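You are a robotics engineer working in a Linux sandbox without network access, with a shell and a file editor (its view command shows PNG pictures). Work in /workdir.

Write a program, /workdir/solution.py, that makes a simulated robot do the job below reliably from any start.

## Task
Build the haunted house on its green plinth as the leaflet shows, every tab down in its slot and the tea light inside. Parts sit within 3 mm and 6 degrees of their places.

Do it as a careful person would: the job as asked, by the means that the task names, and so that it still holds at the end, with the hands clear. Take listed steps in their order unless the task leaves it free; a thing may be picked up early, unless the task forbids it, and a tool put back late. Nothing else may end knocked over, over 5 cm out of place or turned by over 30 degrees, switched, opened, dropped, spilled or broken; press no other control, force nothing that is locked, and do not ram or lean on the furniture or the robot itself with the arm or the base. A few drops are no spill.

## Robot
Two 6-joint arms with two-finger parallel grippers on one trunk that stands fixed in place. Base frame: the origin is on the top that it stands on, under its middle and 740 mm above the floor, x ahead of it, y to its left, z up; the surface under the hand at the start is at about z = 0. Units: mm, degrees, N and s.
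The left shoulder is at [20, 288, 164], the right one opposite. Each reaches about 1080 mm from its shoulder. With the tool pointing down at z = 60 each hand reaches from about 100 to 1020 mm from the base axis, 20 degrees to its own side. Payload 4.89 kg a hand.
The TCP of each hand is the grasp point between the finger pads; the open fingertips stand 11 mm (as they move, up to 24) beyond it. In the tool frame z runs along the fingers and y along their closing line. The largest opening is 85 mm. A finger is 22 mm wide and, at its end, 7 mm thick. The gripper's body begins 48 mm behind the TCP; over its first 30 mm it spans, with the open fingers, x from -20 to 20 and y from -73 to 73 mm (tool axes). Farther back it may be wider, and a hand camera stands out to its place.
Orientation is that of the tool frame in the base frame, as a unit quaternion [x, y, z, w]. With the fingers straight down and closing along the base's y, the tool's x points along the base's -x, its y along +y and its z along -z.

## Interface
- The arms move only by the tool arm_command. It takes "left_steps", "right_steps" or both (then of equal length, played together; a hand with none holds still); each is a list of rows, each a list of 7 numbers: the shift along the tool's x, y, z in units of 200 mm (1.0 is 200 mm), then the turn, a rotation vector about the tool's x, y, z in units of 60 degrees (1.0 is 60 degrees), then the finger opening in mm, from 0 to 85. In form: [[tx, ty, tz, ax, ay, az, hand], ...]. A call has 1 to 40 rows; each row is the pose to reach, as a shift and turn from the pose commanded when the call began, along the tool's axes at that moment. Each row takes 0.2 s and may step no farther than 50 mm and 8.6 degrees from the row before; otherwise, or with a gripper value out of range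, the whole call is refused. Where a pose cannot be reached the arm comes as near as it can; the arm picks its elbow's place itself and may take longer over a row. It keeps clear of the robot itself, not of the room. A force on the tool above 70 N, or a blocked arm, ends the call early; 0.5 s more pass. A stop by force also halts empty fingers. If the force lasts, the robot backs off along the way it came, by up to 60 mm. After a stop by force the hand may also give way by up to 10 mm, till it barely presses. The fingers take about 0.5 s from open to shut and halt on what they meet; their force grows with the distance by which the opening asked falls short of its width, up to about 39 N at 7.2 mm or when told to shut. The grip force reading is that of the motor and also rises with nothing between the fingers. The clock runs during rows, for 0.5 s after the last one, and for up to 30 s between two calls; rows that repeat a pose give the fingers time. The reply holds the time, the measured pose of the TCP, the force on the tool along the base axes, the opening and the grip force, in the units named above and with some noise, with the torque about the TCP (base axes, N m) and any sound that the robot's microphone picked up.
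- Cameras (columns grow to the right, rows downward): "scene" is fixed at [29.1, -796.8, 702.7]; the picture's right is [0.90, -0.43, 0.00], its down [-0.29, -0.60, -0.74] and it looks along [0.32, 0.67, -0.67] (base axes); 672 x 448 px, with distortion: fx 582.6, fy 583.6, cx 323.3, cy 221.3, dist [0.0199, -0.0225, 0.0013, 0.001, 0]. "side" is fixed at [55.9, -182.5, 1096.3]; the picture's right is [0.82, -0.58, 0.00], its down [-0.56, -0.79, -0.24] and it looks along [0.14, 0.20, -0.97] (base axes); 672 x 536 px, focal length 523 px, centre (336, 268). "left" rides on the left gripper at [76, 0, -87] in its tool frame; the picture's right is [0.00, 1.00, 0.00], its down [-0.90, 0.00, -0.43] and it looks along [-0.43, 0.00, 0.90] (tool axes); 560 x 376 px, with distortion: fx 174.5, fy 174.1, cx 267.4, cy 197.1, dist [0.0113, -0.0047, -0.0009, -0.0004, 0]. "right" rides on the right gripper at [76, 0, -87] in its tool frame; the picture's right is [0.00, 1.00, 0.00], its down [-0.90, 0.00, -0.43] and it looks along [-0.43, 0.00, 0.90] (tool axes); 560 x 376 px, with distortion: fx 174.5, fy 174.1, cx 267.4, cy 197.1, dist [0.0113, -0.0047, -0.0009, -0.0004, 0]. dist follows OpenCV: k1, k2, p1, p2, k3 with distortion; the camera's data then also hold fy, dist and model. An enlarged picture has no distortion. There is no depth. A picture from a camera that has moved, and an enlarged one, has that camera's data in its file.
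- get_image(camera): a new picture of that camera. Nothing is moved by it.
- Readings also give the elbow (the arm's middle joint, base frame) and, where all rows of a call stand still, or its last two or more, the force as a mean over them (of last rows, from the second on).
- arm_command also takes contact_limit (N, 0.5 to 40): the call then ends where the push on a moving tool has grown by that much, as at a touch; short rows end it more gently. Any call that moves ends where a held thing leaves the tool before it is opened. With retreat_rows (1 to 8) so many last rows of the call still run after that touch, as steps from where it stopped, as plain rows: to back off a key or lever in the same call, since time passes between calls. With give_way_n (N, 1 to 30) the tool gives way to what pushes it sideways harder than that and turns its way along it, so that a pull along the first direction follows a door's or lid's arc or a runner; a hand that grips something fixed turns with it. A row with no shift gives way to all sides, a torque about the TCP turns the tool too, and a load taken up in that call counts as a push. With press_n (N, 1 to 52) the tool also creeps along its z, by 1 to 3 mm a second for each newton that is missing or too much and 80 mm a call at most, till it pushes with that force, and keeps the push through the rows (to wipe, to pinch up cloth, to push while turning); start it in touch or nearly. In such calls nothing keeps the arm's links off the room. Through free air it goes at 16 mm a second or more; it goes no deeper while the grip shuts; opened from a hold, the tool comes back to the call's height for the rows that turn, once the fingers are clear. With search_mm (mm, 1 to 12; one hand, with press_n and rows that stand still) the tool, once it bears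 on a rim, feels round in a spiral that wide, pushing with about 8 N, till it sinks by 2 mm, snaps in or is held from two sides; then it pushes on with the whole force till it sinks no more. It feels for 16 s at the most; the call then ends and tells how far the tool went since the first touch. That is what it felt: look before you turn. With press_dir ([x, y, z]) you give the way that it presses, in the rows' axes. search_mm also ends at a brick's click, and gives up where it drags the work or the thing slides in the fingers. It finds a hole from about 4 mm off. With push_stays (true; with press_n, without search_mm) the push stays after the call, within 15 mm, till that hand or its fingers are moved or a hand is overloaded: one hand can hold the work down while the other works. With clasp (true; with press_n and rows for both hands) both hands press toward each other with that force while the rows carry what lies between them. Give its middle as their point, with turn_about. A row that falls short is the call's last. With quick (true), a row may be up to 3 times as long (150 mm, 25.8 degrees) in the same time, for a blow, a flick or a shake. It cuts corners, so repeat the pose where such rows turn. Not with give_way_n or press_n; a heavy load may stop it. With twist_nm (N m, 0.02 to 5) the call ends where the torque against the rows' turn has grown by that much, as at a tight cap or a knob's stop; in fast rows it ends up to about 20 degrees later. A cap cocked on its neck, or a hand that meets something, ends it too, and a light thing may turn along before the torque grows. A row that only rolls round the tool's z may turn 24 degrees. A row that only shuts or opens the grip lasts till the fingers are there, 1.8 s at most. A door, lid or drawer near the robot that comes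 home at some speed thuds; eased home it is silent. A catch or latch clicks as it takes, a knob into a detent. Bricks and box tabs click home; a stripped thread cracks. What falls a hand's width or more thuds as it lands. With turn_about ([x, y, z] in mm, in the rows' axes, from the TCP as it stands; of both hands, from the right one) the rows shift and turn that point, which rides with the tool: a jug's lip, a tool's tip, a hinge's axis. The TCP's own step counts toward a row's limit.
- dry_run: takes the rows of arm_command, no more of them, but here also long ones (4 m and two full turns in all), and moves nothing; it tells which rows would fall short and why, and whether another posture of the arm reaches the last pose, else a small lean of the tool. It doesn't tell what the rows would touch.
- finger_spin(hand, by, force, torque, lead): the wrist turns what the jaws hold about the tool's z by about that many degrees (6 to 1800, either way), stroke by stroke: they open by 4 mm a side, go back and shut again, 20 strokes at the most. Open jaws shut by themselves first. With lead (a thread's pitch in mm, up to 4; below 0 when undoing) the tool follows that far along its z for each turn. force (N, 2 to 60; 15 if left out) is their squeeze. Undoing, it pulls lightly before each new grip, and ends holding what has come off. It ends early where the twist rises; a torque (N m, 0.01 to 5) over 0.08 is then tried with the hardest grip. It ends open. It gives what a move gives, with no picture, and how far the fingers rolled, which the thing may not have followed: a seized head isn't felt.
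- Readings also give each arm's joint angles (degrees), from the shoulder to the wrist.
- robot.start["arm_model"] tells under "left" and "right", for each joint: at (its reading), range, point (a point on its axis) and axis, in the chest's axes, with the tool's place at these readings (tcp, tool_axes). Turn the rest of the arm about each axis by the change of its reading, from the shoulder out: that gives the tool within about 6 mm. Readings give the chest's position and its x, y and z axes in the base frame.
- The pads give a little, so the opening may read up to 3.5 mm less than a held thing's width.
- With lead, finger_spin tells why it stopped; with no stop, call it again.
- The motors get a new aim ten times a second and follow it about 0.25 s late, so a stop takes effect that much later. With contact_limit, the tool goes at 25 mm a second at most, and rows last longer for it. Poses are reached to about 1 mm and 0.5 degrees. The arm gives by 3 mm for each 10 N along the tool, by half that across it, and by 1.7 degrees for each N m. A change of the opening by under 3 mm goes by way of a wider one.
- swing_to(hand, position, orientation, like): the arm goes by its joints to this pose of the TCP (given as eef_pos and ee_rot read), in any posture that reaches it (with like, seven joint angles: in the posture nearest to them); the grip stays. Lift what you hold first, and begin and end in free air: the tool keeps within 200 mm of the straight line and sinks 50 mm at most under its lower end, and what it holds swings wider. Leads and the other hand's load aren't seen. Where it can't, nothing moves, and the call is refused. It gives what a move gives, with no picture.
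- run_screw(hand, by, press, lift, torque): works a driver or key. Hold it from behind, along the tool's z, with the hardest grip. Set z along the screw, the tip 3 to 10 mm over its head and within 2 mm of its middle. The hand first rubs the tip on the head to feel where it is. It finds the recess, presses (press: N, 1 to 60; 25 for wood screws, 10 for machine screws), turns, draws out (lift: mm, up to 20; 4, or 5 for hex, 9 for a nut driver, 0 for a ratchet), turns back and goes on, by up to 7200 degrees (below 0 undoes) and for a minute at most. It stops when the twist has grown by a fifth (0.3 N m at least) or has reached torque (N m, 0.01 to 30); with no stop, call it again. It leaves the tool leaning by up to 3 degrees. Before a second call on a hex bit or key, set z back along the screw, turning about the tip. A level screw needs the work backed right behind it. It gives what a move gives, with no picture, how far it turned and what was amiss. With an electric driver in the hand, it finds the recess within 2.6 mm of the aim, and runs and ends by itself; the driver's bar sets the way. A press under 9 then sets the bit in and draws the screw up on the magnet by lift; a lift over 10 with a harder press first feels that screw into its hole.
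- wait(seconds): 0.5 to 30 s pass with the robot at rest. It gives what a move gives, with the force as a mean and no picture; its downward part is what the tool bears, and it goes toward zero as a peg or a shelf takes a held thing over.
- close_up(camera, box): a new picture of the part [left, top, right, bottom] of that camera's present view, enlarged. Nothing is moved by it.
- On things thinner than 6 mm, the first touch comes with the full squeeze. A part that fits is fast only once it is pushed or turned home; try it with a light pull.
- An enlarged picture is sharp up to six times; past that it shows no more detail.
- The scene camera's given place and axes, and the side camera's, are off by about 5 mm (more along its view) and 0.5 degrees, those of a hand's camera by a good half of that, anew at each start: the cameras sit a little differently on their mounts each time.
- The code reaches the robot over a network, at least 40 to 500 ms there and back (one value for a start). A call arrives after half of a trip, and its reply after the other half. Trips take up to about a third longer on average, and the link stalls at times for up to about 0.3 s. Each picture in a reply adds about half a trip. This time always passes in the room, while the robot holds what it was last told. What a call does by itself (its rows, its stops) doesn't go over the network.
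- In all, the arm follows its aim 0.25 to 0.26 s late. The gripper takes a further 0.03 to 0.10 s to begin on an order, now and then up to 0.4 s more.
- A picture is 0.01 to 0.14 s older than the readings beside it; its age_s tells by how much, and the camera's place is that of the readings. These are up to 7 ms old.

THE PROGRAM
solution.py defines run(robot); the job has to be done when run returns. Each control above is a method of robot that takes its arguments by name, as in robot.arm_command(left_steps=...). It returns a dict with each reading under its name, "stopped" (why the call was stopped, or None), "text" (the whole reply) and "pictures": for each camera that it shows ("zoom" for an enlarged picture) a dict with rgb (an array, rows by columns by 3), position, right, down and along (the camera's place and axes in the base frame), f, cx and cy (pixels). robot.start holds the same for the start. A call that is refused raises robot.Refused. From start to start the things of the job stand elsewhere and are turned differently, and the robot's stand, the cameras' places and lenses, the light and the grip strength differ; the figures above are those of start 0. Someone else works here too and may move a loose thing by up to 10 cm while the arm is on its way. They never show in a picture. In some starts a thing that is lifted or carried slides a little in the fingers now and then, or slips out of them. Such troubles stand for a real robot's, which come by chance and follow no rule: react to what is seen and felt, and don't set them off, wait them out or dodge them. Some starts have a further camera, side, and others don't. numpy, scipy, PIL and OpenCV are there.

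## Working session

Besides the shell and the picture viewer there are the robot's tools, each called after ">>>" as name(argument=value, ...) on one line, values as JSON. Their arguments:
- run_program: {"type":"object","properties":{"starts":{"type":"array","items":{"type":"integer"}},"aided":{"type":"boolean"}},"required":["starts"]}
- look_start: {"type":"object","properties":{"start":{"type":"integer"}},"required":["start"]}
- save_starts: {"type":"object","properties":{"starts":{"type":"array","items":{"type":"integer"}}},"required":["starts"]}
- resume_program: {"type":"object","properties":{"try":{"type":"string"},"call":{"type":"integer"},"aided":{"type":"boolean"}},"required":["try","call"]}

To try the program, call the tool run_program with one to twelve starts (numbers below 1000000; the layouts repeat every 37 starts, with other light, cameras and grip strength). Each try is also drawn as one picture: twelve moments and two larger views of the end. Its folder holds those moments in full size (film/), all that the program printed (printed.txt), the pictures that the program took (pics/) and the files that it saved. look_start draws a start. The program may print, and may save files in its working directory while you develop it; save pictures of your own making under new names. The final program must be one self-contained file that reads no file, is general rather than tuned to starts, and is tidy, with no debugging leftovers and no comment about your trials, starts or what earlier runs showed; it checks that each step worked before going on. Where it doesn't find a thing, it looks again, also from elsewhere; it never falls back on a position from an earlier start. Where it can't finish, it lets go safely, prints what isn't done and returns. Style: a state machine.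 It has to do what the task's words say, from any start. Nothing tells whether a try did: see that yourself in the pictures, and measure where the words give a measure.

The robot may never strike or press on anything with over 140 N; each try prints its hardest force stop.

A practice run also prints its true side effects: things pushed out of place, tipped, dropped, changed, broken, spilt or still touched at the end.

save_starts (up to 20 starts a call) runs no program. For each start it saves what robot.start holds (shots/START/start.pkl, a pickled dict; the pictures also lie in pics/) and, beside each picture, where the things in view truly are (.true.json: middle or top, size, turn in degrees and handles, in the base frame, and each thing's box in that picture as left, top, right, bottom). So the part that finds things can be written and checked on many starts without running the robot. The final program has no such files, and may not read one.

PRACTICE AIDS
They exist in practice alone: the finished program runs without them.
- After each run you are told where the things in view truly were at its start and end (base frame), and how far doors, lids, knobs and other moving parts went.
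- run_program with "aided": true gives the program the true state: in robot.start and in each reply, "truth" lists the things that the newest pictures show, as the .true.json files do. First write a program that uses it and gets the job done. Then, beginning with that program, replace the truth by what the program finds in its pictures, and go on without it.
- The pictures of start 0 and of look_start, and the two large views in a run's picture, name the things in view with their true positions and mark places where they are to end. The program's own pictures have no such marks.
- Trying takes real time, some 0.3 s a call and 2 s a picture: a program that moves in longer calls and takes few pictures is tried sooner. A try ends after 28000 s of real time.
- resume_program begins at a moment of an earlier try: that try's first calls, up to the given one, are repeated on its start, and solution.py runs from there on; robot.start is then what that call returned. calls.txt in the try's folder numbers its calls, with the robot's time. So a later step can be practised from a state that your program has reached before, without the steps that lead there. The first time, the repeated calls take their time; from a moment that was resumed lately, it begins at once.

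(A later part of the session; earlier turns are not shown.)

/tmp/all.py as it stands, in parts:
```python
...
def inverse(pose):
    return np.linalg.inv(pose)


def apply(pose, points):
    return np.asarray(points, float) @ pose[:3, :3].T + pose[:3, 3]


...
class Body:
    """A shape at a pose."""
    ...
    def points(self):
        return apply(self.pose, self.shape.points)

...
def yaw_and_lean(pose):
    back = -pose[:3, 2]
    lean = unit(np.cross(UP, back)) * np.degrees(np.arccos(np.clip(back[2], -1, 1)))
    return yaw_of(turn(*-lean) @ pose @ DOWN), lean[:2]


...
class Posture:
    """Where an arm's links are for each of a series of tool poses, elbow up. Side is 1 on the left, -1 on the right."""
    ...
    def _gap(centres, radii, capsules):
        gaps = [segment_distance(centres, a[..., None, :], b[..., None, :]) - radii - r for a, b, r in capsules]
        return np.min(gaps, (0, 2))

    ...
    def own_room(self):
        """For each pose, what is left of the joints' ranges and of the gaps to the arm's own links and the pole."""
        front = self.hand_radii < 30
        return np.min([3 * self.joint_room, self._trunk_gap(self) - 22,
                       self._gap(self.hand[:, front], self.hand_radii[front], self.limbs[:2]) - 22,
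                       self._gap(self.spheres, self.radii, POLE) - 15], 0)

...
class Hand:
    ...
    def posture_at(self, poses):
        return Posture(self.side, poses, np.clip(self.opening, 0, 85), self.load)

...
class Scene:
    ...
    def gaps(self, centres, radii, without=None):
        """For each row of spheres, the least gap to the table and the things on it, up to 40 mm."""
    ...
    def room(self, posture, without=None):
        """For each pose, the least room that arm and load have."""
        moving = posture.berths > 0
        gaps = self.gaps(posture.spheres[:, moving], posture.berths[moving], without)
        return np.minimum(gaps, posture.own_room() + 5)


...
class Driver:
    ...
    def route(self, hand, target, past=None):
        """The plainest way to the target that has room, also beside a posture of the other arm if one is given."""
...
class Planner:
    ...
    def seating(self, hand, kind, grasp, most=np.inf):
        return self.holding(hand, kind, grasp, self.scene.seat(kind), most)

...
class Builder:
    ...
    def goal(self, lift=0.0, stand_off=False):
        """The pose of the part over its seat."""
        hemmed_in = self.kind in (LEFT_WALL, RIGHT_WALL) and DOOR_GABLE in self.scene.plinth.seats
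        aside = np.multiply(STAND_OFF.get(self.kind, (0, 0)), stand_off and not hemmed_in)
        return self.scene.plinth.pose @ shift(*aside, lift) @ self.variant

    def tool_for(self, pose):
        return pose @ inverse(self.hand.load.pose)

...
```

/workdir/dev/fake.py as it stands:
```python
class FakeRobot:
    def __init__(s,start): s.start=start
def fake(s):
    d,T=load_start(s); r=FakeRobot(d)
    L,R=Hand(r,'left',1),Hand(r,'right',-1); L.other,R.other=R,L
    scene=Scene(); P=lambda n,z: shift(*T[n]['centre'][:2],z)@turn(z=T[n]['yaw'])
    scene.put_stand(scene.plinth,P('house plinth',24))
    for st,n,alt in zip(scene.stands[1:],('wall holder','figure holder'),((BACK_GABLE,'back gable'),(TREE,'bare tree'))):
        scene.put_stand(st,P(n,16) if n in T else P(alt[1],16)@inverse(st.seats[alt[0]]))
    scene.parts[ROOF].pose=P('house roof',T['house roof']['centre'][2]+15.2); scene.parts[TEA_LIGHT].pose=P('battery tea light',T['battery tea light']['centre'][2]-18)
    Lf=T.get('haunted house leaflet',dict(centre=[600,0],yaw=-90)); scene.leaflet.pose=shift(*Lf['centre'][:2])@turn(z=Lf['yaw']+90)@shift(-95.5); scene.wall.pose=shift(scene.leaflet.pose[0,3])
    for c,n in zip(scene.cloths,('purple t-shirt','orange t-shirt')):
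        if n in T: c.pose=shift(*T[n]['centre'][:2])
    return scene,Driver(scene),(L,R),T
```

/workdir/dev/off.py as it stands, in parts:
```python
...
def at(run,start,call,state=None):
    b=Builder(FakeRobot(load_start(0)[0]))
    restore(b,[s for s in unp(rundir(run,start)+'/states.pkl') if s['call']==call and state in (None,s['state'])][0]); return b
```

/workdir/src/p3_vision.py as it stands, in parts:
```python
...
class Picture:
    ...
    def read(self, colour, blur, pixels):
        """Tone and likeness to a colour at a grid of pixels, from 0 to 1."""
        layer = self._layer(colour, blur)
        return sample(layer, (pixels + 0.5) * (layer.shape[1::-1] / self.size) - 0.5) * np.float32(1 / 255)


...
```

```bash
cd /workdir; cat src/p9*.py
```

```text
# ----------------------------------------------------------------------------------------------------------------------
# The state machine
# ----------------------------------------------------------------------------------------------------------------------

class State(Enum):
    SURVEY = auto()
    NEXT_STEP = auto()
    LOCATE = auto()
    PICK = auto()
    HAND_OVER = auto()
    CARRY = auto()
    LOWER = auto()
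    SEAT = auto()
    RELEASE = auto()
    CHECK = auto()
    REVIEW = auto()
    RECOVER = auto()
    PUT_DOWN = auto()
    STOP = auto()
    DONE = auto()


MOST_TRIES = 8  # how often a state may be entered for one part
MOST_TRIES_IN_HAND = 3
# Parts that pass close by built ones come down a little beside their seats, by this much along the plinth's x and y.
STAND_OFF = {LEFT_WALL: (0, -6), RIGHT_WALL: (0, -6), DOOR_GABLE: (0, -6), GHOST: (8, 0), TREE: (8, 0)}


class Builder:
    """Each state is a method that does its work, checks it and returns the next state, or raises a Setback."""

    def __init__(self, robot):
        self.hands = left, right = Hand(robot, "left", 1), Hand(robot, "right", -1)
        left.other, right.other = right, left
        self.scene = Scene()
        self.driver = Driver(self.scene)
        self.finder = Finder(self.scene, self.driver, self.hands)
        self.planner = Planner(self.scene, self.hands)
        self.kind = self.hand = self.grasp = self.variant = self.trouble = None
        self.watched = self.reviewed = False
        self.tried, self.tries_in_hand = [], 0

    def run(self):
        state, entries = State.SURVEY, Counter()
        while state is not State.DONE:
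            entries[self.kind, state] += 1
            if entries[self.kind, state] > MOST_TRIES * (1 + (state in (State.PICK, State.CARRY, State.RECOVER))):
                state = State.STOP
            try:
                state = getattr(self, state.name.lower())()
            except Exception as trouble:  # a Setback or anything unforeseen: the hands must not be left as they are
                state, self.trouble = State.RECOVER, trouble

    # What the states share

    @property
    def part(self):
        return self.scene.parts[self.kind]

    @property
    def grasp_as_held(self):
        return replace(self.grasp, pose=inverse(self.hand.load.pose))

    @property
    def sinking(self):
        """How far the part goes down from its first possible touch to its seat."""
        return TAB_DEPTH if self.kind.tab else RING_HEIGHT

    def goal(self, lift=0.0, stand_off=False):
        """The pose of the part over its seat."""
        hemmed_in = self.kind in (LEFT_WALL, RIGHT_WALL) and DOOR_GABLE in self.scene.plinth.seats
        aside = np.multiply(STAND_OFF.get(self.kind, (0, 0)), stand_off and not hemmed_in)
        return self.scene.plinth.pose @ shift(*aside, lift) @ self.variant

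    def tool_for(self, pose):
        return pose @ inverse(self.hand.load.pose)

    def offset(self):
        """The held part's shift and turn from its seat, at its foot."""
        foot = shift(z=-TAB_DEPTH * bool(self.kind.tab))
        return untwist(inverse(self.goal() @ foot) @ self.hand.held.pose @ foot)

    def watch(self, tool, then=()):
        """Takes the free hand's camera to where it sees the held part when the tool is at a pose."""
        points = apply(tool, self.hand.load.points)
        self.watched = self.driver.face(self.hand.other, points, (42, 60), 270, facing=tool[:3, 1],
                                        beside=[tool, *then])

    def pictures(self, points, margin):
        return [hand.photograph(points, margin) for hand in (self.hand, self.hand.other)[:1 + self.watched]]

    def pictures_on_plinth(self, body):
        """Pictures of a body over or in its seat, placed by the plinth."""
        plinth = self.scene.plinth
        round_seat = np.clip(rectangle(110, 110, *self.kind.seat[:2, 3]), (-105, -80), (105, 80))
        pictures = self.pictures(np.concatenate([body.points, apply(plinth.pose, np.c_[round_seat, np.zeros(4)])]), 8)
        self.finder.anchor(pictures, [body])
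        return pictures

    def take(self, hand, grasp, pose):
        """From a hand's place before a part: looks at it once more, comes in and closes the fingers on it."""
        upright, clear = np.abs(pose[2, :3]), grasp.depth + 25
        match = fit(self.kind.shape, pose, [hand.photograph(apply(pose, self.kind.shape.points), 15)],
                    np.r_[1.5 - upright, 0.5 + 0.5 * upright], self.scene.kit(self.part))
        if not match:
            raise Setback("it is no longer where it was")
        tool, before = match.pose @ grasp.pose, hand.aim
        if hand.move(tool @ shift(z=-clear)) and hand.move(tool @ shift(z=-2), 10, contact_limit=5):
            hand.settle(tool, 0.6)
            hand.set_grip(0)
        if hand.grip > 0 or not -4.0 < hand.opening - grasp.width < 2.0:
            hand.let_go(grasp.opening, length(before[:3, 3] - hand.aim[:3, 3]))
            raise Setback("the fingers did not get hold of it")
        error = untwist(inverse(hand.pose) @ tool) * (1, 0, 1, 0, 1, 0)
        hand.load = Body(self.kind.shape, twist(error) @ inverse(grasp.pose))
        self.hand, self.grasp = hand, grasp

    def align(self, lift, tolerance):
        """Lines the part up over its seat, by as many small moves as the arm's coarse steps need."""
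        for attempt in range(6):
            self.hand.move(self.tool_for(self.goal(lift + 0.7 * (attempt % 3))), 5.0)
            x, y, _, _, _, yaw = np.abs(self.offset())
            if x < 0.8 and y + np.radians(yaw) * self.kind.tab < tolerance + 0.06 * attempt:
                break
            foot = self.goal(lift - TAB_DEPTH * bool(self.kind.tab))
            self.hand.aim = foot @ twist(self.offset() * (0.5, 0.5, 0, 0, 0, 0.5)) @ inverse(foot) @ self.hand.aim

    # The states

    def survey(self):
        self.finder.survey()
        return State.NEXT_STEP

    def next_step(self):
        self.kind = next((kind for kind in STEPS if kind not in self.scene.plinth.seats), None)
        if self.kind in (ROOF, None) and not self.reviewed:
            return State.REVIEW
        return State.LOCATE if self.kind else State.STOP

    def locate(self):
        self.hand = None
        if not self.finder.examine(self.kind):
            raise Setback("it was not found")
        seat = self.scene.seat_taken(self.kind, self.part.pose)
        if seat is None:
            return State.PICK
        self.scene.plinth.seats[self.kind] = seat
        return State.NEXT_STEP

    def pick(self):
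        plan = self.planner.picking(self.kind, self.tried)
        if not plan:
            raise Setback("no grasp has room")
        self.hand, self.tries_in_hand = plan.hand, 0
        hand, grasp, tool = plan.hand, plan.grasp, plan.pose @ plan.grasp.pose
        self.tried.append((hand.side, tool))
        self.driver.open_to(hand, grasp.opening)
        if not (self.driver.go(hand, tool @ shift(z=-grasp.depth - 25), ways_near(tool, grasp))
                and hand.reaches([tool @ shift(z=1), shift(z=20) @ tool, shift(z=60) @ tool])):
            self.tried += [(hand.side, tool)] * 2
            self.trouble = "the hand did not get to it"
            self.driver.rest(hand)
            return State.PICK
        self.take(hand, grasp, plan.pose)
        self.scene.take_out(self.kind)
        free = shift(z=20) @ hand.aim
        if not hand.follow([*line(hand.aim, free, 5), *line(free, shift(z=40) @ free, 14)]):
            raise Setback("it did not come free")
        return State.CARRY if plan.direct else State.HAND_OVER

    def hand_over(self):
        """Passes the part to the other hand, which takes it as its seat needs."""
        giver, taker = self.hand, self.hand.other
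        self.watch(giver.aim)
        self.finder.measure_load(giver, self.pictures(giver.held.points, 30))
        held = self.grasp_as_held
        plan = self.planner.handover(giver, self.kind, held)
        if not plan:
            return State.PUT_DOWN
        self.driver.open_to(taker, plan.grasp.opening)
        self.watched = True
        if not (self.driver.go(giver, self.tool_for(plan.pose))
                and self.driver.go_alone(taker, plan.pose @ plan.grasp.pose @ shift(z=-HANDOVER_BACK))):
            raise Setback("the hands did not get together")
        self.finder.measure_load(giver, self.pictures(giver.held.points, 20))
        if length(giver.held.points - apply(plan.pose, self.kind.shape.points)).max() > 12:
            return State.HAND_OVER
        self.take(taker, plan.grasp, giver.held.pose)
        if not giver.let_go(held.opening, HANDOVER_BACK):
            raise Setback("the fingers did not come clear")
        return State.CARRY

    def carry(self):
        """Brings the part high over its seat, and measures how it sits in the fingers."""
        hand, scene = self.hand, self.scene
        plan = self.planner.seating(hand, self.kind, self.grasp_as_held)
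        if not plan:
            return State.HAND_OVER
        self.variant = inverse(scene.plinth.pose) @ plan.pose
        highest = Body(scene.plinth.loaded_shape, scene.plinth.pose).points[:, 2].max()
        lift = max(highest + 25 - apply(plan.pose, self.kind.shape.points)[:, 2].min(), 50)
        ways = ways_near(self.tool_for(plan.pose), self.grasp)
        if not self.driver.go(hand, self.tool_for(self.goal(lift, True)), ways):
            raise Setback("the hand did not get to its seat")
        self.watch(hand.aim, ways)
        self.finder.measure_load(hand, self.pictures_on_plinth(hand.held))
        slid = length(hand.held.points - apply(self.goal(lift, True), self.kind.shape.points)).max() > 6
        return State.CARRY if slid else State.LOWER

    def lower(self):
        """Brings the part just over its seat, and measures it against the plinth."""
        hand, low = self.hand, self.tool_for(self.goal(self.sinking + 15, True))
        self.watch(low, ways_near(self.tool_for(self.goal()), self.grasp))
        if not hand.follow([*line(hand.aim, at_height(low, hand.aim[2, 3])),
                            *line(at_height(low, hand.aim[2, 3]), low, 15)], contact_limit=5):
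            raise Setback("it met something on its way down")
        self.finder.measure_load(hand, self.pictures_on_plinth(hand.held))
        return State.SEAT

    def seat(self):
        hand, tab = self.hand, self.kind.tab
        force = 9 if tab else 4
        self.align(self.sinking + 2.5, 0.3 if tab else 0.5)
        hand.press_down(4, 8)
        hand.bear_down(force)
        if tab and self.offset()[2] > TAB_DEPTH - 2.5:
            hand.press_down(8, 2, search_mm=3)
            hand.bear_down(force)
        if 1.5 < self.offset()[2] < self.sinking - 2.5:
            hand.press_down(2 * force, 4)
            self.finder.measure_load(hand, self.pictures_on_plinth(hand.held))
        if self.offset()[2] > 2.0:
            raise Setback("it does not go down into its seat")
        return State.RELEASE

    def release(self):
        self.scene.plinth.seats[self.kind], self.part.pose, self.reviewed = self.variant, self.goal(), False
        if not self.hand.let_go(self.grasp.opening, self.grasp.depth + 25):
            raise Setback("the fingers did not come clear")
        return State.CHECK

    def check(self):
        match, in_place = self.finder.measure_seated(self.kind, self.pictures_on_plinth(self.part))
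        return State.NEXT_STEP if match and in_place else State.REVIEW

    def review(self):
        """Looks at what is built, as far as the roof leaves it within reach. What is amiss counts as not built."""
        plinth, self.hand = self.scene.plinth, None
        pictures = self.finder.close_views(Body(plinth.loaded_shape, plinth.pose).points, 3, 320.0)
        self.finder.anchor(pictures)
        for kind in STEPS[STEPS.index(ROOF) * (ROOF in plinth.seats):]:
            if kind in plinth.seats:
                match, in_place = self.finder.measure_seated(kind, pictures)
                if match.count > 60 and (match.support < 0.4 or match.support > 0.65 and not in_place):
                    self.scene.take_out(kind, match.pose)
                    self.trouble = f"the {kind.name} is not in its place"
        self.reviewed = True
        return State.NEXT_STEP

    def recover(self):
        """Backs away, looks at the table anew and takes the step up again from where things are."""
        if not self.finder.calibrated:
            return State.SURVEY
        hand, near = self.hand, None
        if hand:
            near = self.scene.plinth.centre if hand.load else hand.pose[:3, 3]
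            if not hand.move(shift(z=np.clip(280 - hand.aim[2, 3], 1, 70)) @ hand.aim, 12, contact_limit=15):
                hand.move(hand.aim @ shift(z=-60), 12, contact_limit=15)
        self.finder.survey(near)
        if hand and hand.load:
            self.tries_in_hand += 1
            return State.CARRY if self.tries_in_hand < MOST_TRIES_IN_HAND else State.PUT_DOWN
        return State.REVIEW if self.scene.plinth.seats else State.NEXT_STEP

    def put_down(self):
        """Lays the held part on free table."""
        hand = self.hand
        if not any(self.driver.go(hand, pose) for pose in self.planner.setting_down(hand)[:20]):
            raise Setback("there is no free place to put it down")
        hand.move(shift(z=-40) @ hand.aim, 8, contact_limit=4)
        self.part.pose = hand.held.pose
        hand.let_go(max(self.grasp.opening, hand.opening + 10), self.grasp.depth + 25)
        return State.RECOVER

    def stop(self):
        """Lets go, takes the hands clear and tells how the job stands."""
        with suppress(Exception):
            if self.hand and self.hand.load:
                self.put_down()
        for hand in self.hands:
            with suppress(Exception):
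                self.driver.rest(hand)
        missing = [kind.name for kind in STEPS if kind not in self.scene.plinth.seats]
        print(f"Not done: {', '.join(missing)} ({self.trouble})." if missing else "The haunted house is built.")
        return State.DONE


def run(robot):
    Builder(robot).run()
```

```bash
cd /workdir; cat dev/off.py dev/sm.py dev/sub.py; cat /tmp/x1.py; cat /tmp/w1.py; ls runs runs/027* | head -80; df -h /workdir /tmp | tail -2
```

```text
exec(open('/workdir/dev/lib.py').read())
exec(open('/workdir/dev/fake.py').read())
_h=open('/workdir/dev/hook.py').read(); DEV={}
exec(_h[_h.index('def restore'):_h.index('def wrap(')])
def at(run,start,call,state=None):
    b=Builder(FakeRobot(load_start(0)[0]))
    restore(b,[s for s in unp(rundir(run,start)+'/states.pkl') if s['call']==call and state in (None,s['state'])][0]); return b
# sm.py run : short summary of each start's log
import sys,glob,re
for d in sorted(glob.glob('/workdir/runs/%03d_start*'%int(sys.argv[1]))):
    L=open(d+'/log.txt').read().split('\n'); print('==',d.split('/')[-1],L[-2][:12])
    for l in L:
        if re.search(r'SETBACK|DROP|fall short|short (left|right)|PUT_DOWN|leant|DRAG|heard: (?!click)|!.*out of reach'+('|'+sys.argv[2] if len(sys.argv)>2 else ''),l): print(l[:190])
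def sub(f,a,b,n=1):
    f=f if f.startswith('/') else __import__('glob').glob('/workdir/src/p%s_*.py'%f)[0]
    s=open(f).read(); assert a in s,(f,a); open(f,'w').write(s.replace(a,b,n))
exec(open('/workdir/dev/off.py').read())
def cases(run,start):
    d=rundir(run,start); S=unp(d+'/states.pkl'); out=[]
    for s,n in zip(S,S[1:]):
        if s['state']=='recover' and s['kind'] and s['parts'][s['kind']] is None and not any(h['load'] is not None for h in s['hands']) and n['npics']-s['npics']>=6: out.append((s,n))
    return d,out
ims=[]
_fit=fit; LOG=[]
def fit(*a,**k):
    m=_fit(*a,**k); LOG.append(m); return m
for a in sys.argv[1:]:
    run,start,*which=map(int,a.split(':')); d,C=cases(run,start); P=getpics(d)
    for s,n in ([C[k] for k in which] if which else C):
        b=Builder(FakeRobot(load_start(0)[0])); restore(b,s); pics=P[s['npics']:n['npics']]; kind=b.kind
        known=[x for x in b.scene.parts.values() if x.pose is not None]
        t=time.time(); LOG.clear(); m=b.finder.find(pics,kind.shape,None,[b.part],kind.rest,True)
        print(a,kind.name,' '.join('%d/%d'%(100*m.support,100*m.sharpness) for m in LOG),'->%.2f'%m.support,'%.0f s'%(time.time()-t),flush=True)
        if m.pose is None: m=max(LOG,key=lambda m:m.merit)
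        print('    at',Body(kind.shape,m.pose).centre.round(),'tilt %d'%tilt_of(m.pose))
        p=max(pics[:3],key=lambda p:len(Sight(p,Body(kind.shape,m.pose),known).pixels)); c=p.project(Body(kind.shape,m.pose).centre).astype(int); im=np.pad(draw(p,[Body(kind.shape,m.pose)],known),((120,120),(120,120),(0,0)))
        c=np.clip(c,0,p.size); ims.append(im[c[1]:c[1]+240,c[0]:c[0]+240])
    del P
save('/tmp/a%s.png'%sys.argv[1][3:5],grid(ims,5))
exec(open('/workdir/dev/off.py').read())
V='-v' in sys.argv
_fit=fit; LOG=[]; _search=ColourMap.scan; _find=Finder.find
def fit(*a,**k):
    m=_fit(*a,**k); LOG.append(m); return m
def search(self,shape,*a):
    t=time.time(); r=_search(self,shape,*a)
    if V: print('   search %.1fs'%(time.time()-t),' '.join('%.2f@%d,%d,%d'%(s,*Body(shape,p).centre) for s,p in r))
    return r
def find(self,pictures,shape,*a):
    LOG.clear(); t=time.time(); m=_find(self,pictures,shape,*a)
    if V: print('   find %.1fs'%(time.time()-t),' '.join('%d/%d'%(100*m.support,100*m.sharpness) for m in LOG))
    return m
ColourMap.scan=search; Finder.find=find
for a in sys.argv[1:]:
    if a=='-v': continue
    run,s=map(int,a.split(':'))
    P=getpics(rundir(run,s))[:6]; b=Builder(FakeRobot(load_start(0)[0]))
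    S=[x for x in unp(rundir(run,s)+'/states.pkl') if x['state']=='next_step'][0]
    for p in P: p.camera=b.hands[p.hand=='right'].camera
    t=time.time(); b.finder.learn_wood(P); b.finder.find_all(P); sc=b.scene; out=[]
    for n,body,ref in (('plinth',sc.plinth,S['stands'][0][0]),('h1',sc.stands[1],S['stands'][1][0]),('h2',sc.stands[2],S['stands'][2][0]),('roof',sc.parts[ROOF],S['parts']['roof']),('tea',sc.parts[TEA_LIGHT],S['parts']['tea light']),('c1',sc.cloths[0],S['cloths'][0]),('c2',sc.cloths[1],S['cloths'][1]),('leaf',sc.leaflet,S['leaflet'])):
        out.append(n+(' NONE' if body.pose is None else ' ?' if ref is None else ' %.0f/%.0f/%.0f'%(length(body.pose[:3,3]-ref[:3,3]),(yaw_of(body.pose)-yaw_of(ref)+180)%360-180,tilt_of(body.pose))))
    print(a,' | '.join(out),round(time.time()-t),'s',flush=True)
runs:
003_start0
004_start0
005_start0
006_start3
007_start3
008_start3
009_start3
010_start3
010_start5
011_start3
012_start0
012_start13
012_start19
012_start23
012_start25
012_start8
013_start13
014_start0
015_start0
015_start1
015_start2
015_start4
016_start4
017_start1
017_start6
018_start6
019_start13
019_start24
019_start34
019_start6
020_start10
020_start16
020_start24
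020_start34
021_start16
021_start19
021_start34
021_start8
022_start19
023_start19
024_start19
025_start38
025_start46
025_start52
025_start56
025_start65
025_start72
026_start39
026_start44
026_start48
026_start57
027_start12
027_start14
027_start17
027_start18

runs/027_start12:
calls.txt
film
film.png
fits.pkl
log.txt
pics
pics.pkl
printed.txt
solution.py
states.pkl

runs/027_start14:
calls.txt
film
film.png
fits.pkl
log.txt
pics
pics.pkl
printed.txt
solution.py
states.pkl
/dev/vda        252G  3.5G   78G   5% /
/dev/vda        252G  3.5G   78G   5% /
```

View /workdir/start0/pics/000_scene.png

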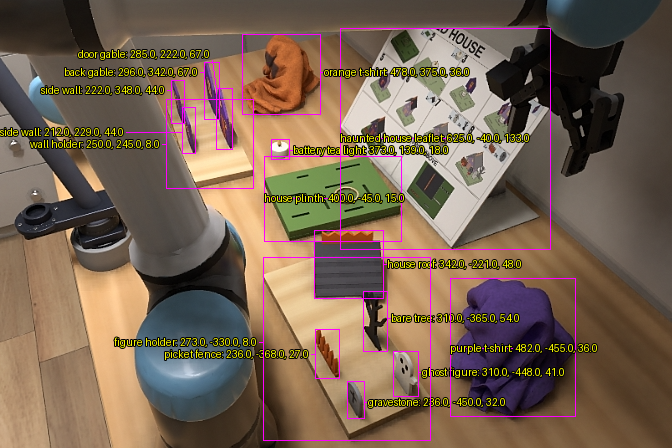

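```bash
cd /workdir; python3 dev/sm.py 27 | cut -c1-150 | head -70; grep -h -B12 "DEV DROP" runs/027_start12/log.txt | cut -c1-200 | tail -32
```

```text
== 027_start12  1814 c582 S
  171 c50   SETBACK it is no longer where it was
  666 c253       ! dry_run {} None right hand would fall short: row 1 (row 1: the arm would meet the robot's body; short by 17.0 mm and 0.0 degrees; a
  713 c266       ! arm_command {} None the right upper arm leant on something, up to 7 N|heard: thud
  713 c266   DEV DROP at [ 206.3 -118.3  254.2]
  715 c267   SETBACK it slipped out of the fingers
  949 c354       ! arm_command {} None heard: thud, thud
  949 c354   DEV DROP at [ 319.5 -323.4  252.4]
  950 c355   SETBACK it slipped out of the fingers
 1052 c388   SETBACK it was not found
 1150 c412   SETBACK it was not found
 1253 c437   SETBACK it was not found
 1341 c460   SETBACK it was not found
 1455 c489   SETBACK it was not found
 1597 c526   SETBACK it was not found
 1719 c557   SETBACK it was not found
== 027_start14  1590 c576 S
  557 c239   DEV DROP at [349.7  14.2 246.3]
  559 c240   SETBACK it slipped out of the fingers
  833 c351       ! arm_command {} None heard: thud
  833 c351   DEV DROP at [ 320.2 -346.8  255.9]
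  834 c352   SETBACK it slipped out of the fingers
  930 c384   SETBACK it was not found
 1025 c410   SETBACK it was not found
 1120 c440   SETBACK it was not found
 1220 c470   SETBACK it was not found
 1314 c497   SETBACK it was not found
 1417 c527   SETBACK it was not found
 1514 c556   SETBACK it was not found
== 027_start17  1586 c590 S
  541 c242       ! arm_command {} None heard: thud
  541 c242   DEV DROP at [ 316.1 -136.9  249.2]
  543 c243   SETBACK it slipped out of the fingers
  728 c320       ! arm_command {} None heard: thud
  728 c320   DEV DROP at [ 313.5 -331.7  255.1]
  730 c321   SETBACK it slipped out of the fingers
  837 c356   SETBACK it was not found
  964 c398   SETBACK the fingers did not get hold of it
 1104 c449   SETBACK the fingers did not get hold of it
 1210 c484   SETBACK it was not found
 1296 c510   SETBACK no grasp has room
 1400 c539   SETBACK no grasp has room
 1502 c568   SETBACK no grasp has room
== 027_start18  1749 c578 S
  588 c235   DEV DROP at [ 169.1 -189.4  198.8]
  590 c236   SETBACK it slipped out of the fingers
  848 c325       ! arm_command {} None heard: thud
  848 c325   DEV DROP at [ 349.7 -264.   254. ]
  850 c326   SETBACK it slipped out of the fingers
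  975 c365   SETBACK it was not found
 1108 c405   SETBACK the fingers did not get hold of it
 1236 c443   SETBACK it was not found
 1340 c472   SETBACK it was not found
 1442 c498   SETBACK it was not found
 1546 c525   SETBACK it was not found
 1656 c555   SETBACK it was not found
  630 c246 NEXT_STEP ROOF
  630 c246 LOCATE ROOF
  654 c250     fit roof [78, 79] sup 0.94/0.69 n517 at [ 141.1 -242.    55.3] yaw -85.5 tilt 0.2 d [ 0.5 -0.2 -0.3 -0.3 -0.  -0.1]
  654 c250 PICK ROOF
  654 c250   picking right direct cost 1.1 w5 o23 d20 tcp [-0.  -0.  29.4] along [ 0.  0. -1.] at [ 141. -242.   85.] lean 0 1.5s
  666 c253       ! dry_run {} None right hand would fall short: row 1 (row 1: the arm would meet the robot's body; short by 17.0 mm and 0.0 degrees; another posture of the arm reaches the last pose)
  676 c255 PICK ROOF
  676 c255   picking right direct cost 2.2 w5 o23 d14 tcp [ 0.   5.2 33.7] along [-0.   -0.26 -0.97] at [ 146. -242.   89.] lean 14 0.3s
  691 c260     fit roof [80] sup 0.95/0.72 n254 at [ 140.5 -241.9   54.9] yaw -85.5 tilt 0.0 d [-0.2 -0.7 -0.3 -0.   0.2 -0. ]
  698 c263      shut right 4.7 F [-0.2 -0.2  0.5] [-0.1 -0.6 -0.5]
  701 c264 CARRY ROOF
  713 c266       ! arm_command {} None the right upper arm leant on something, up to 7 N|heard: thud
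  713 c266   DEV DROP at [ 206.3 -118.3  254.2]
--
  905 c336     fit plinth [102] sup 0.95/0.89 n105 at [274.1  12.9  23.4] yaw 7.7 tilt 0.1 d [-0.  -0.1 -0.  -0.   0.  -0.1]
  905 c336     fit plinth [103] sup 0.91/0.91 n127 at [273.7  12.9  23.4] yaw 7.8 tilt 0.1 d [-0.4  0.  -0.1  0.  -0.   0.1]
  905 c336     fit roof [102, 103] sup 0.99/0.78 n465 at [249.3  33.9 137.8] yaw -172.4 tilt 0.1 d [-0.2  0.  -0.7  0.  -0.  -0.1]
  905 c336 NEXT_STEP ROOF
  905 c336 LOCATE GHOST
  918 c341     fit ghost [104, 105] sup 0.80/0.64 n213 at [ 312.9 -387.7   16.2] yaw -90.5 tilt 0.1 d [ 0.1  0.2  0.2 -0.1 -0.   0.1]
  918 c341 PICK GHOST
  918 c341   picking right direct cost 0.5 w5 o23 d34 tcp [-0.   0.  52.9] along [ 0.  0. -1.] at [ 313. -388.   69.] lean 0 1.9s
  930 c345     fit ghost [106] sup 0.90/0.78 n110 at [ 312.5 -387.5   16.2] yaw 89.2 tilt 0.3 d [ 0.2  0.4 -0.1  0.2  0.1 -0.3]
  942 c352      shut right 4.9 F [-0.5 -0.4  0.2] [ 0.2 -0.5  0.1]
  944 c353 CARRY GHOST
  949 c354       ! arm_command {} None heard: thud, thud
  949 c354   DEV DROP at [ 319.5 -323.4  252.4]
```

```bash
cd /workdir; grep -l leant runs/*/log.txt | xargs grep -H leant | cut -c1-220; sed -n 262,268p runs/027_start12/calls.txt | cut -c1-400; cat runs/027_start12/printed.txt | tail -5 | cut -c1-600; ls runs/027_start12/film
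```

```text
runs/021_start19/log.txt:  192 c52       ! arm_command {} stopped in row 8 (left hand): the arm was blocked (upper arm on something outside); the commanded pose is now the measured one the left upper arm leant on somethi
runs/021_start19/log.txt:  195 c53       ! arm_command {} None the left upper arm leant on something, up to 46 N|hardest press of base, trunk or arm so far: 59 N|stops so far: 1
runs/021_start19/log.txt:  200 c54       ! arm_command {} stopped in row 13 (left hand): the arm was blocked (upper arm on something outside); the commanded pose is now the measured one the left upper arm leant on someth
runs/021_start19/log.txt:  203 c55       ! arm_command {} None the left upper arm leant on something, up to 24 N|hardest press of base, trunk or arm so far: 59 N|stops so far: 2
runs/021_start19/log.txt:  210 c56       ! arm_command {} stopped in row 17 (left hand): the arm was blocked (upper arm on something outside); the commanded pose is now the measured one the left upper arm leant on someth
runs/021_start19/log.txt:  214 c57       ! arm_command {} None the left upper arm leant on something, up to 26 N|hardest press of base, trunk or arm so far: 59 N|stops so far: 3
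runs/021_start19/log.txt:  224 c59       ! arm_command {} None the left upper arm leant on something, up to 38 N|hardest press of base, trunk or arm so far: 59 N|stops so far: 3
runs/021_start19/log.txt:  227 c62       ! arm_command {} None the left upper arm leant on something, up to 36 N|hardest press of base, trunk or arm so far: 59 N|stops so far: 3
runs/021_start19/log.txt:  229 c63       ! arm_command {'contact_limit': 5} stopped in row 5 (left hand): the arm was blocked (upper arm on something outside); the commanded pose is now the measured one the left upper ar
runs/021_start19/log.txt:  231 c64       ! arm_command {} None the left upper arm leant on something, up to 68 N|hardest press of base, trunk or arm so far: 71 N|stops so far: 4
runs/021_start19/log.txt:  233 c65       ! arm_command {} None the left upper arm leant on something, up to 69 N|hardest press of base, trunk or arm so far: 71 N|stops so far: 4
runs/021_start19/log.txt:  236 c66       ! arm_command {'contact_limit': 15} None the left upper arm leant on something, up to 27 N|hardest press of base, trunk or arm so far: 71 N|stops so far: 4
runs/021_start19/log.txt:  251 c70       ! arm_command {} stopped in row 10 (left hand): the arm was blocked (upper arm on something outside); the commanded pose is now the measured one the left upper arm leant on someth
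runs/021_start19/log.txt:  255 c71       ! arm_command {} stopped in row 3 (left hand): the arm was blocked (upper arm on something outside); the commanded pose is now the measured one the left upper arm leant on somethi
runs/021_start19/log.txt:  256 c72       ! arm_command {} stopped in row 2 (left hand): the arm was blocked (upper arm on something outside); the commanded pose is now the measured one the left upper arm leant on somethi
runs/021_start19/log.txt:  259 c73       ! arm_command {} stopped in row 2 (left hand): the arm was blocked (upper arm on something outside); the commanded pose is now the measured one the left upper arm leant on somethi
runs/021_start19/log.txt:  261 c74       ! arm_command {} stopped in row 2 (left hand): the arm was blocked (upper arm on something outside); the commanded pose is now the measured one the left upper arm leant on somethi
runs/021_start19/log.txt:  262 c75       ! arm_command {} stopped in row 2 (left hand): the arm was blocked (upper arm on something outside); the commanded pose is now the measured one the left upper arm leant on somethi
runs/021_start19/log.txt:  264 c76       ! arm_command {} stopped in row 6 (left hand): the arm was blocked (upper arm on something outside); the commanded pose is now the measured one the left upper arm leant on somethi
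runs/021_start19/log.txt:  266 c77       ! arm_command {} stopped in row 3 (left hand): the arm was blocked (upper arm on something outside); the commanded pose is now the measured one the left upper arm leant on somethi
runs/021_start19/log.txt:  269 c78       ! arm_command {} None the left upper arm leant on something, up to 40 N|hardest press of base, trunk or arm so far: 86 N|stops so far: 12
runs/021_start19/log.txt:  379 c108       ! arm_command {} None the left upper arm leant on something, up to 20 N|hardest press of base, trunk or arm so far: 86 N|stops so far: 12
runs/021_start19/log.txt:  382 c111       ! arm_command {} None the left upper arm leant on something, up to 16 N|hardest press of base, trunk or arm so far: 86 N|stops so far: 12
runs/021_start19/log.txt:  385 c112       ! arm_command {'contact_limit': 5} stopped in row 4 (left hand): the arm was blocked (upper arm on something outside); the commanded pose is now the measured one the left upper a
runs/021_start19/log.txt:  387 c113       ! arm_command {} None the left upper arm leant on something, up to 71 N|hardest press of base, trunk or arm so far: 86 N|stops so far: 13
runs/021_start19/log.txt:  389 c114       ! arm_command {} None the left upper arm leant on something, up to 71 N|hardest press of base, trunk or arm so far: 86 N|stops so far: 13
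runs/021_start19/log.txt:  409 c121       ! arm_command {} stopped in row 14 (left hand): the arm was blocked; the commanded pose is now the measured one the left upper arm leant on something, up to 25 N|hardest press of
runs/021_start19/log.txt:  410 c122       ! arm_command {} stopped in row 2 (left hand): the arm was blocked (upper arm on something outside); the commanded pose is now the measured one the left upper arm leant on someth
runs/021_start19/log.txt:  411 c123       ! arm_command {} stopped in row 2 (left hand): the arm was blocked (upper arm on something outside); the commanded pose is now the measured one the left upper arm leant on someth
runs/021_start19/log.txt:  412 c124       ! arm_command {} stopped in row 2 (left hand): the arm was blocked (upper arm on something outside); the commanded pose is now the measured one the left upper arm leant on someth
runs/021_start19/log.txt:  416 c125       ! arm_command {} stopped in row 5 (left hand): the arm was blocked (upper arm on something outside); the commanded pose is now the measured one the left upper arm leant on someth
runs/021_start19/log.txt:  417 c126       ! arm_command {} stopped in row 2 (left hand): the arm was blocked (upper arm on something outside); the commanded pose is now the measured one the left upper arm leant on someth
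runs/021_start19/log.txt:  419 c127       ! arm_command {} None the left upper arm leant on something, up to 20 N|hardest press of base, trunk or arm so far: 86 N|stops so far: 19
runs/027_start12/log.txt:  713 c266       ! arm_command {} None the right upper arm leant on something, up to 7 N|heard: thud
262 696.4 s arm_command
263 697.9 s arm_command
264 700.6 s arm_command
265 709.2 s arm_command
266 713.1 s arm_command
267 715.0 s arm_command
268 717.0 s arm_command
Not done: ghost, tree, fence, gravestone (it was not found).
setbacks: ['pick tea light: it is no longer where it was', 'carry roof: it slipped out of the fingers', 'carry ghost: it slipped out of the fingers', 'locate ghost: it was not found', 'locate ghost: it was not found', 'locate ghost: it was not found', 'locate ghost: it was not found', 'locate ghost: it was not found', 'locate ghost: it was not found', 'locate ghost: it was not found']
00_0s.png
01_70s.png
02_111s.png
03_191s.png
04_303s.png
05_421s.png
06_587s.png
07_814s.png
08_1132s.png
09_1333s.png
10_1582s.png
11_1825s.png
```

```bash
cd /workdir; export OMP_NUM_THREADS=1; grep -A14 "c266   DEV DROP" runs/027_start12/log.txt | cut -c1-160; cat > /tmp/y1.py <<'E'
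exec(open('/workdir/dev/off.py').read())
b=at(27,12,264,'carry'); hand,sc=b.hand,b.scene
plan=b.planner.seating(hand,b.kind,b.grasp_as_held); b.variant=inverse(sc.plinth.pose)@plan.pose
highest = Body(sc.plinth.loaded_shape, sc.plinth.pose).points[:, 2].max()
lift = max(highest + 25 - apply(plan.pose, b.kind.shape.points)[:, 2].min(), 50)
way=b.driver.route(hand,b.tool_for(b.goal(lift,True)))
P=hand.posture_at(way); r=sc.room(P); o=P.own_room()
for k in range(0,len(way),2):
    n=len(hand.load.points[::4])
    g=Posture._gap(P.hand[k:k+1,:n],P.hand_radii[:n],[(a[k:k+1],bb[k:k+1],rr) for a,bb,rr in P.trunk[2:]])
    print(k,way[k][:3,3].round(),'yaw %.0f'%yaw_and_lean(way[k])[0],'room %.0f own %.0f load-upper %.0f'%(r[k],o[k],g[0]), 'upper-things %.0f'%sc.gaps(P.arm[k:k+1,7:17],52.0)[0])
E
python3 /tmp/y1.py
```

```text
  713 c266   DEV DROP at [ 206.3 -118.3  254.2]
  715 c267   SETBACK it slipped out of the fingers
  715 c267 RECOVER ROOF
  770 c292     find plinth 81-89 sup 0.89/0.60 n4743 at [274.2  12.8  69.2] yaw 7.7 tilt 0.1 moved 0.7 19.9s
  770 c292     find holder 81-89 sup 0.93/0.80 n779 at [273.9 300.5   7.2] yaw -89.8 tilt 0.0 moved 1.3 3.1s
  770 c292     find holder 81-89 sup 0.74/0.43 n3556 at [ 276.9 -269.2   52.1] yaw -90.6 tilt 0.0 moved 0.9 14.0s
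  770 c292     find roof 81-89 sup 0.82/0.53 n1718 at [ 215.5 -154.    47.6] yaw 89.4 tilt 7.9  114.9s
  770 c292 REVIEW ROOF
  820 c299     fit plinth [90] sup 0.87/0.74 n311 at [273.3  12.7  23.8] yaw 7.7 tilt 0.1 d [-0.9  0.1  0.1  0.  -0.  -0. ]
  820 c299     fit plinth [91] sup 0.87/0.82 n202 at [273.5  13.6  23.8] yaw 7.7 tilt 0.1 d [ 0.3  0.9 -0.1  0.   0.   0. ]
  820 c299     fit plinth [92] sup 0.77/0.74 n203 at [274.2  12.2  23.4] yaw 7.6 tilt 0.1 d [ 0.8 -0.7 -0.4  0.  -0.  -0.1]
  820 c299     fit tea light [90, 91, 92] sup 0.85/0.58 n198 at [248.4  33.4  23.9] yaw 137.6 tilt 1.8 d [-0.1  0.   0.1 -1.6 -1.  -0.2]
  820 c299     fit back gable [90, 91, 92] sup 0.99/0.84 n312 at [243.5  70.5  23.5] yaw -172.2 tilt 0.2 d [-0.2  0.2 -0.3  0.1 -0.   0.1]
  820 c299     fit left side wall [90, 91, 92] sup 0.87/0.79 n271 at [207.1  27.8  23.6] yaw 97.9 tilt 0.6 d [-0.2 -0.9 -0.2 -0.6  0.2  0.2]
  820 c299     fit right side wall [90, 91, 92] sup 1.00/0.86 n303 at [290.4  39.3  23.7] yaw -83.0 tilt 0.1 d [-0.1  0.  -0.1 -0.  -0.  -0.7]
0 [ 146. -242.  150.] yaw -175 room 10 own 5 load-upper 37 upper-things 40
2 [ 146. -242.  176.] yaw -175 room 5 own 0 load-upper 27 upper-things 40
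4 [ 155. -228.  193.] yaw -175 room 18 own 13 load-upper 40 upper-things 40
6 [ 173. -201.  227.] yaw -175 room 31 own 26 load-upper 68 upper-things 40
8 [ 186. -181.  252.] yaw -175 room 39 own 34 load-upper 91 upper-things 40
10 [ 190. -169.  252.] yaw 179 room 40 own 54 load-upper 102 upper-things 40
12 [ 195. -152.  253.] yaw 172 room 40 own 81 load-upper 118 upper-things 40
14 [ 200. -135.  254.] yaw 165 room 40 own 107 load-upper 138 upper-things 40
16 [ 205. -118.  254.] yaw 158 room 40 own 111 load-upper 160 upper-things 40
18 [ 210. -101.  255.] yaw 152 room 40 own 113 load-upper 183 upper-things 40
20 [215. -85. 255.] yaw 145 room 34 own 115 load-upper 206 upper-things 40
22 [220. -68. 256.] yaw 138 room 25 own 107 load-upper 230 upper-things 40
24 [225. -51. 256.] yaw 131 room 25 own 101 load-upper 248 upper-things 40
26 [231. -34. 257.] yaw 124 room 32 own 101 load-upper 262 upper-things 40
28 [236. -17. 257.] yaw 117 room 34 own 106 load-upper 278 upper-things 40
30 [241.  -0. 258.] yaw 110 room 39 own 103 load-upper 296 upper-things 40
32 [246.  16. 258.] yaw 103 room 40 own 101 load-upper 314 upper-things 40
34 [250.  29. 259.] yaw 98 room 40 own 101 load-upper 328 upper-things 40
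```

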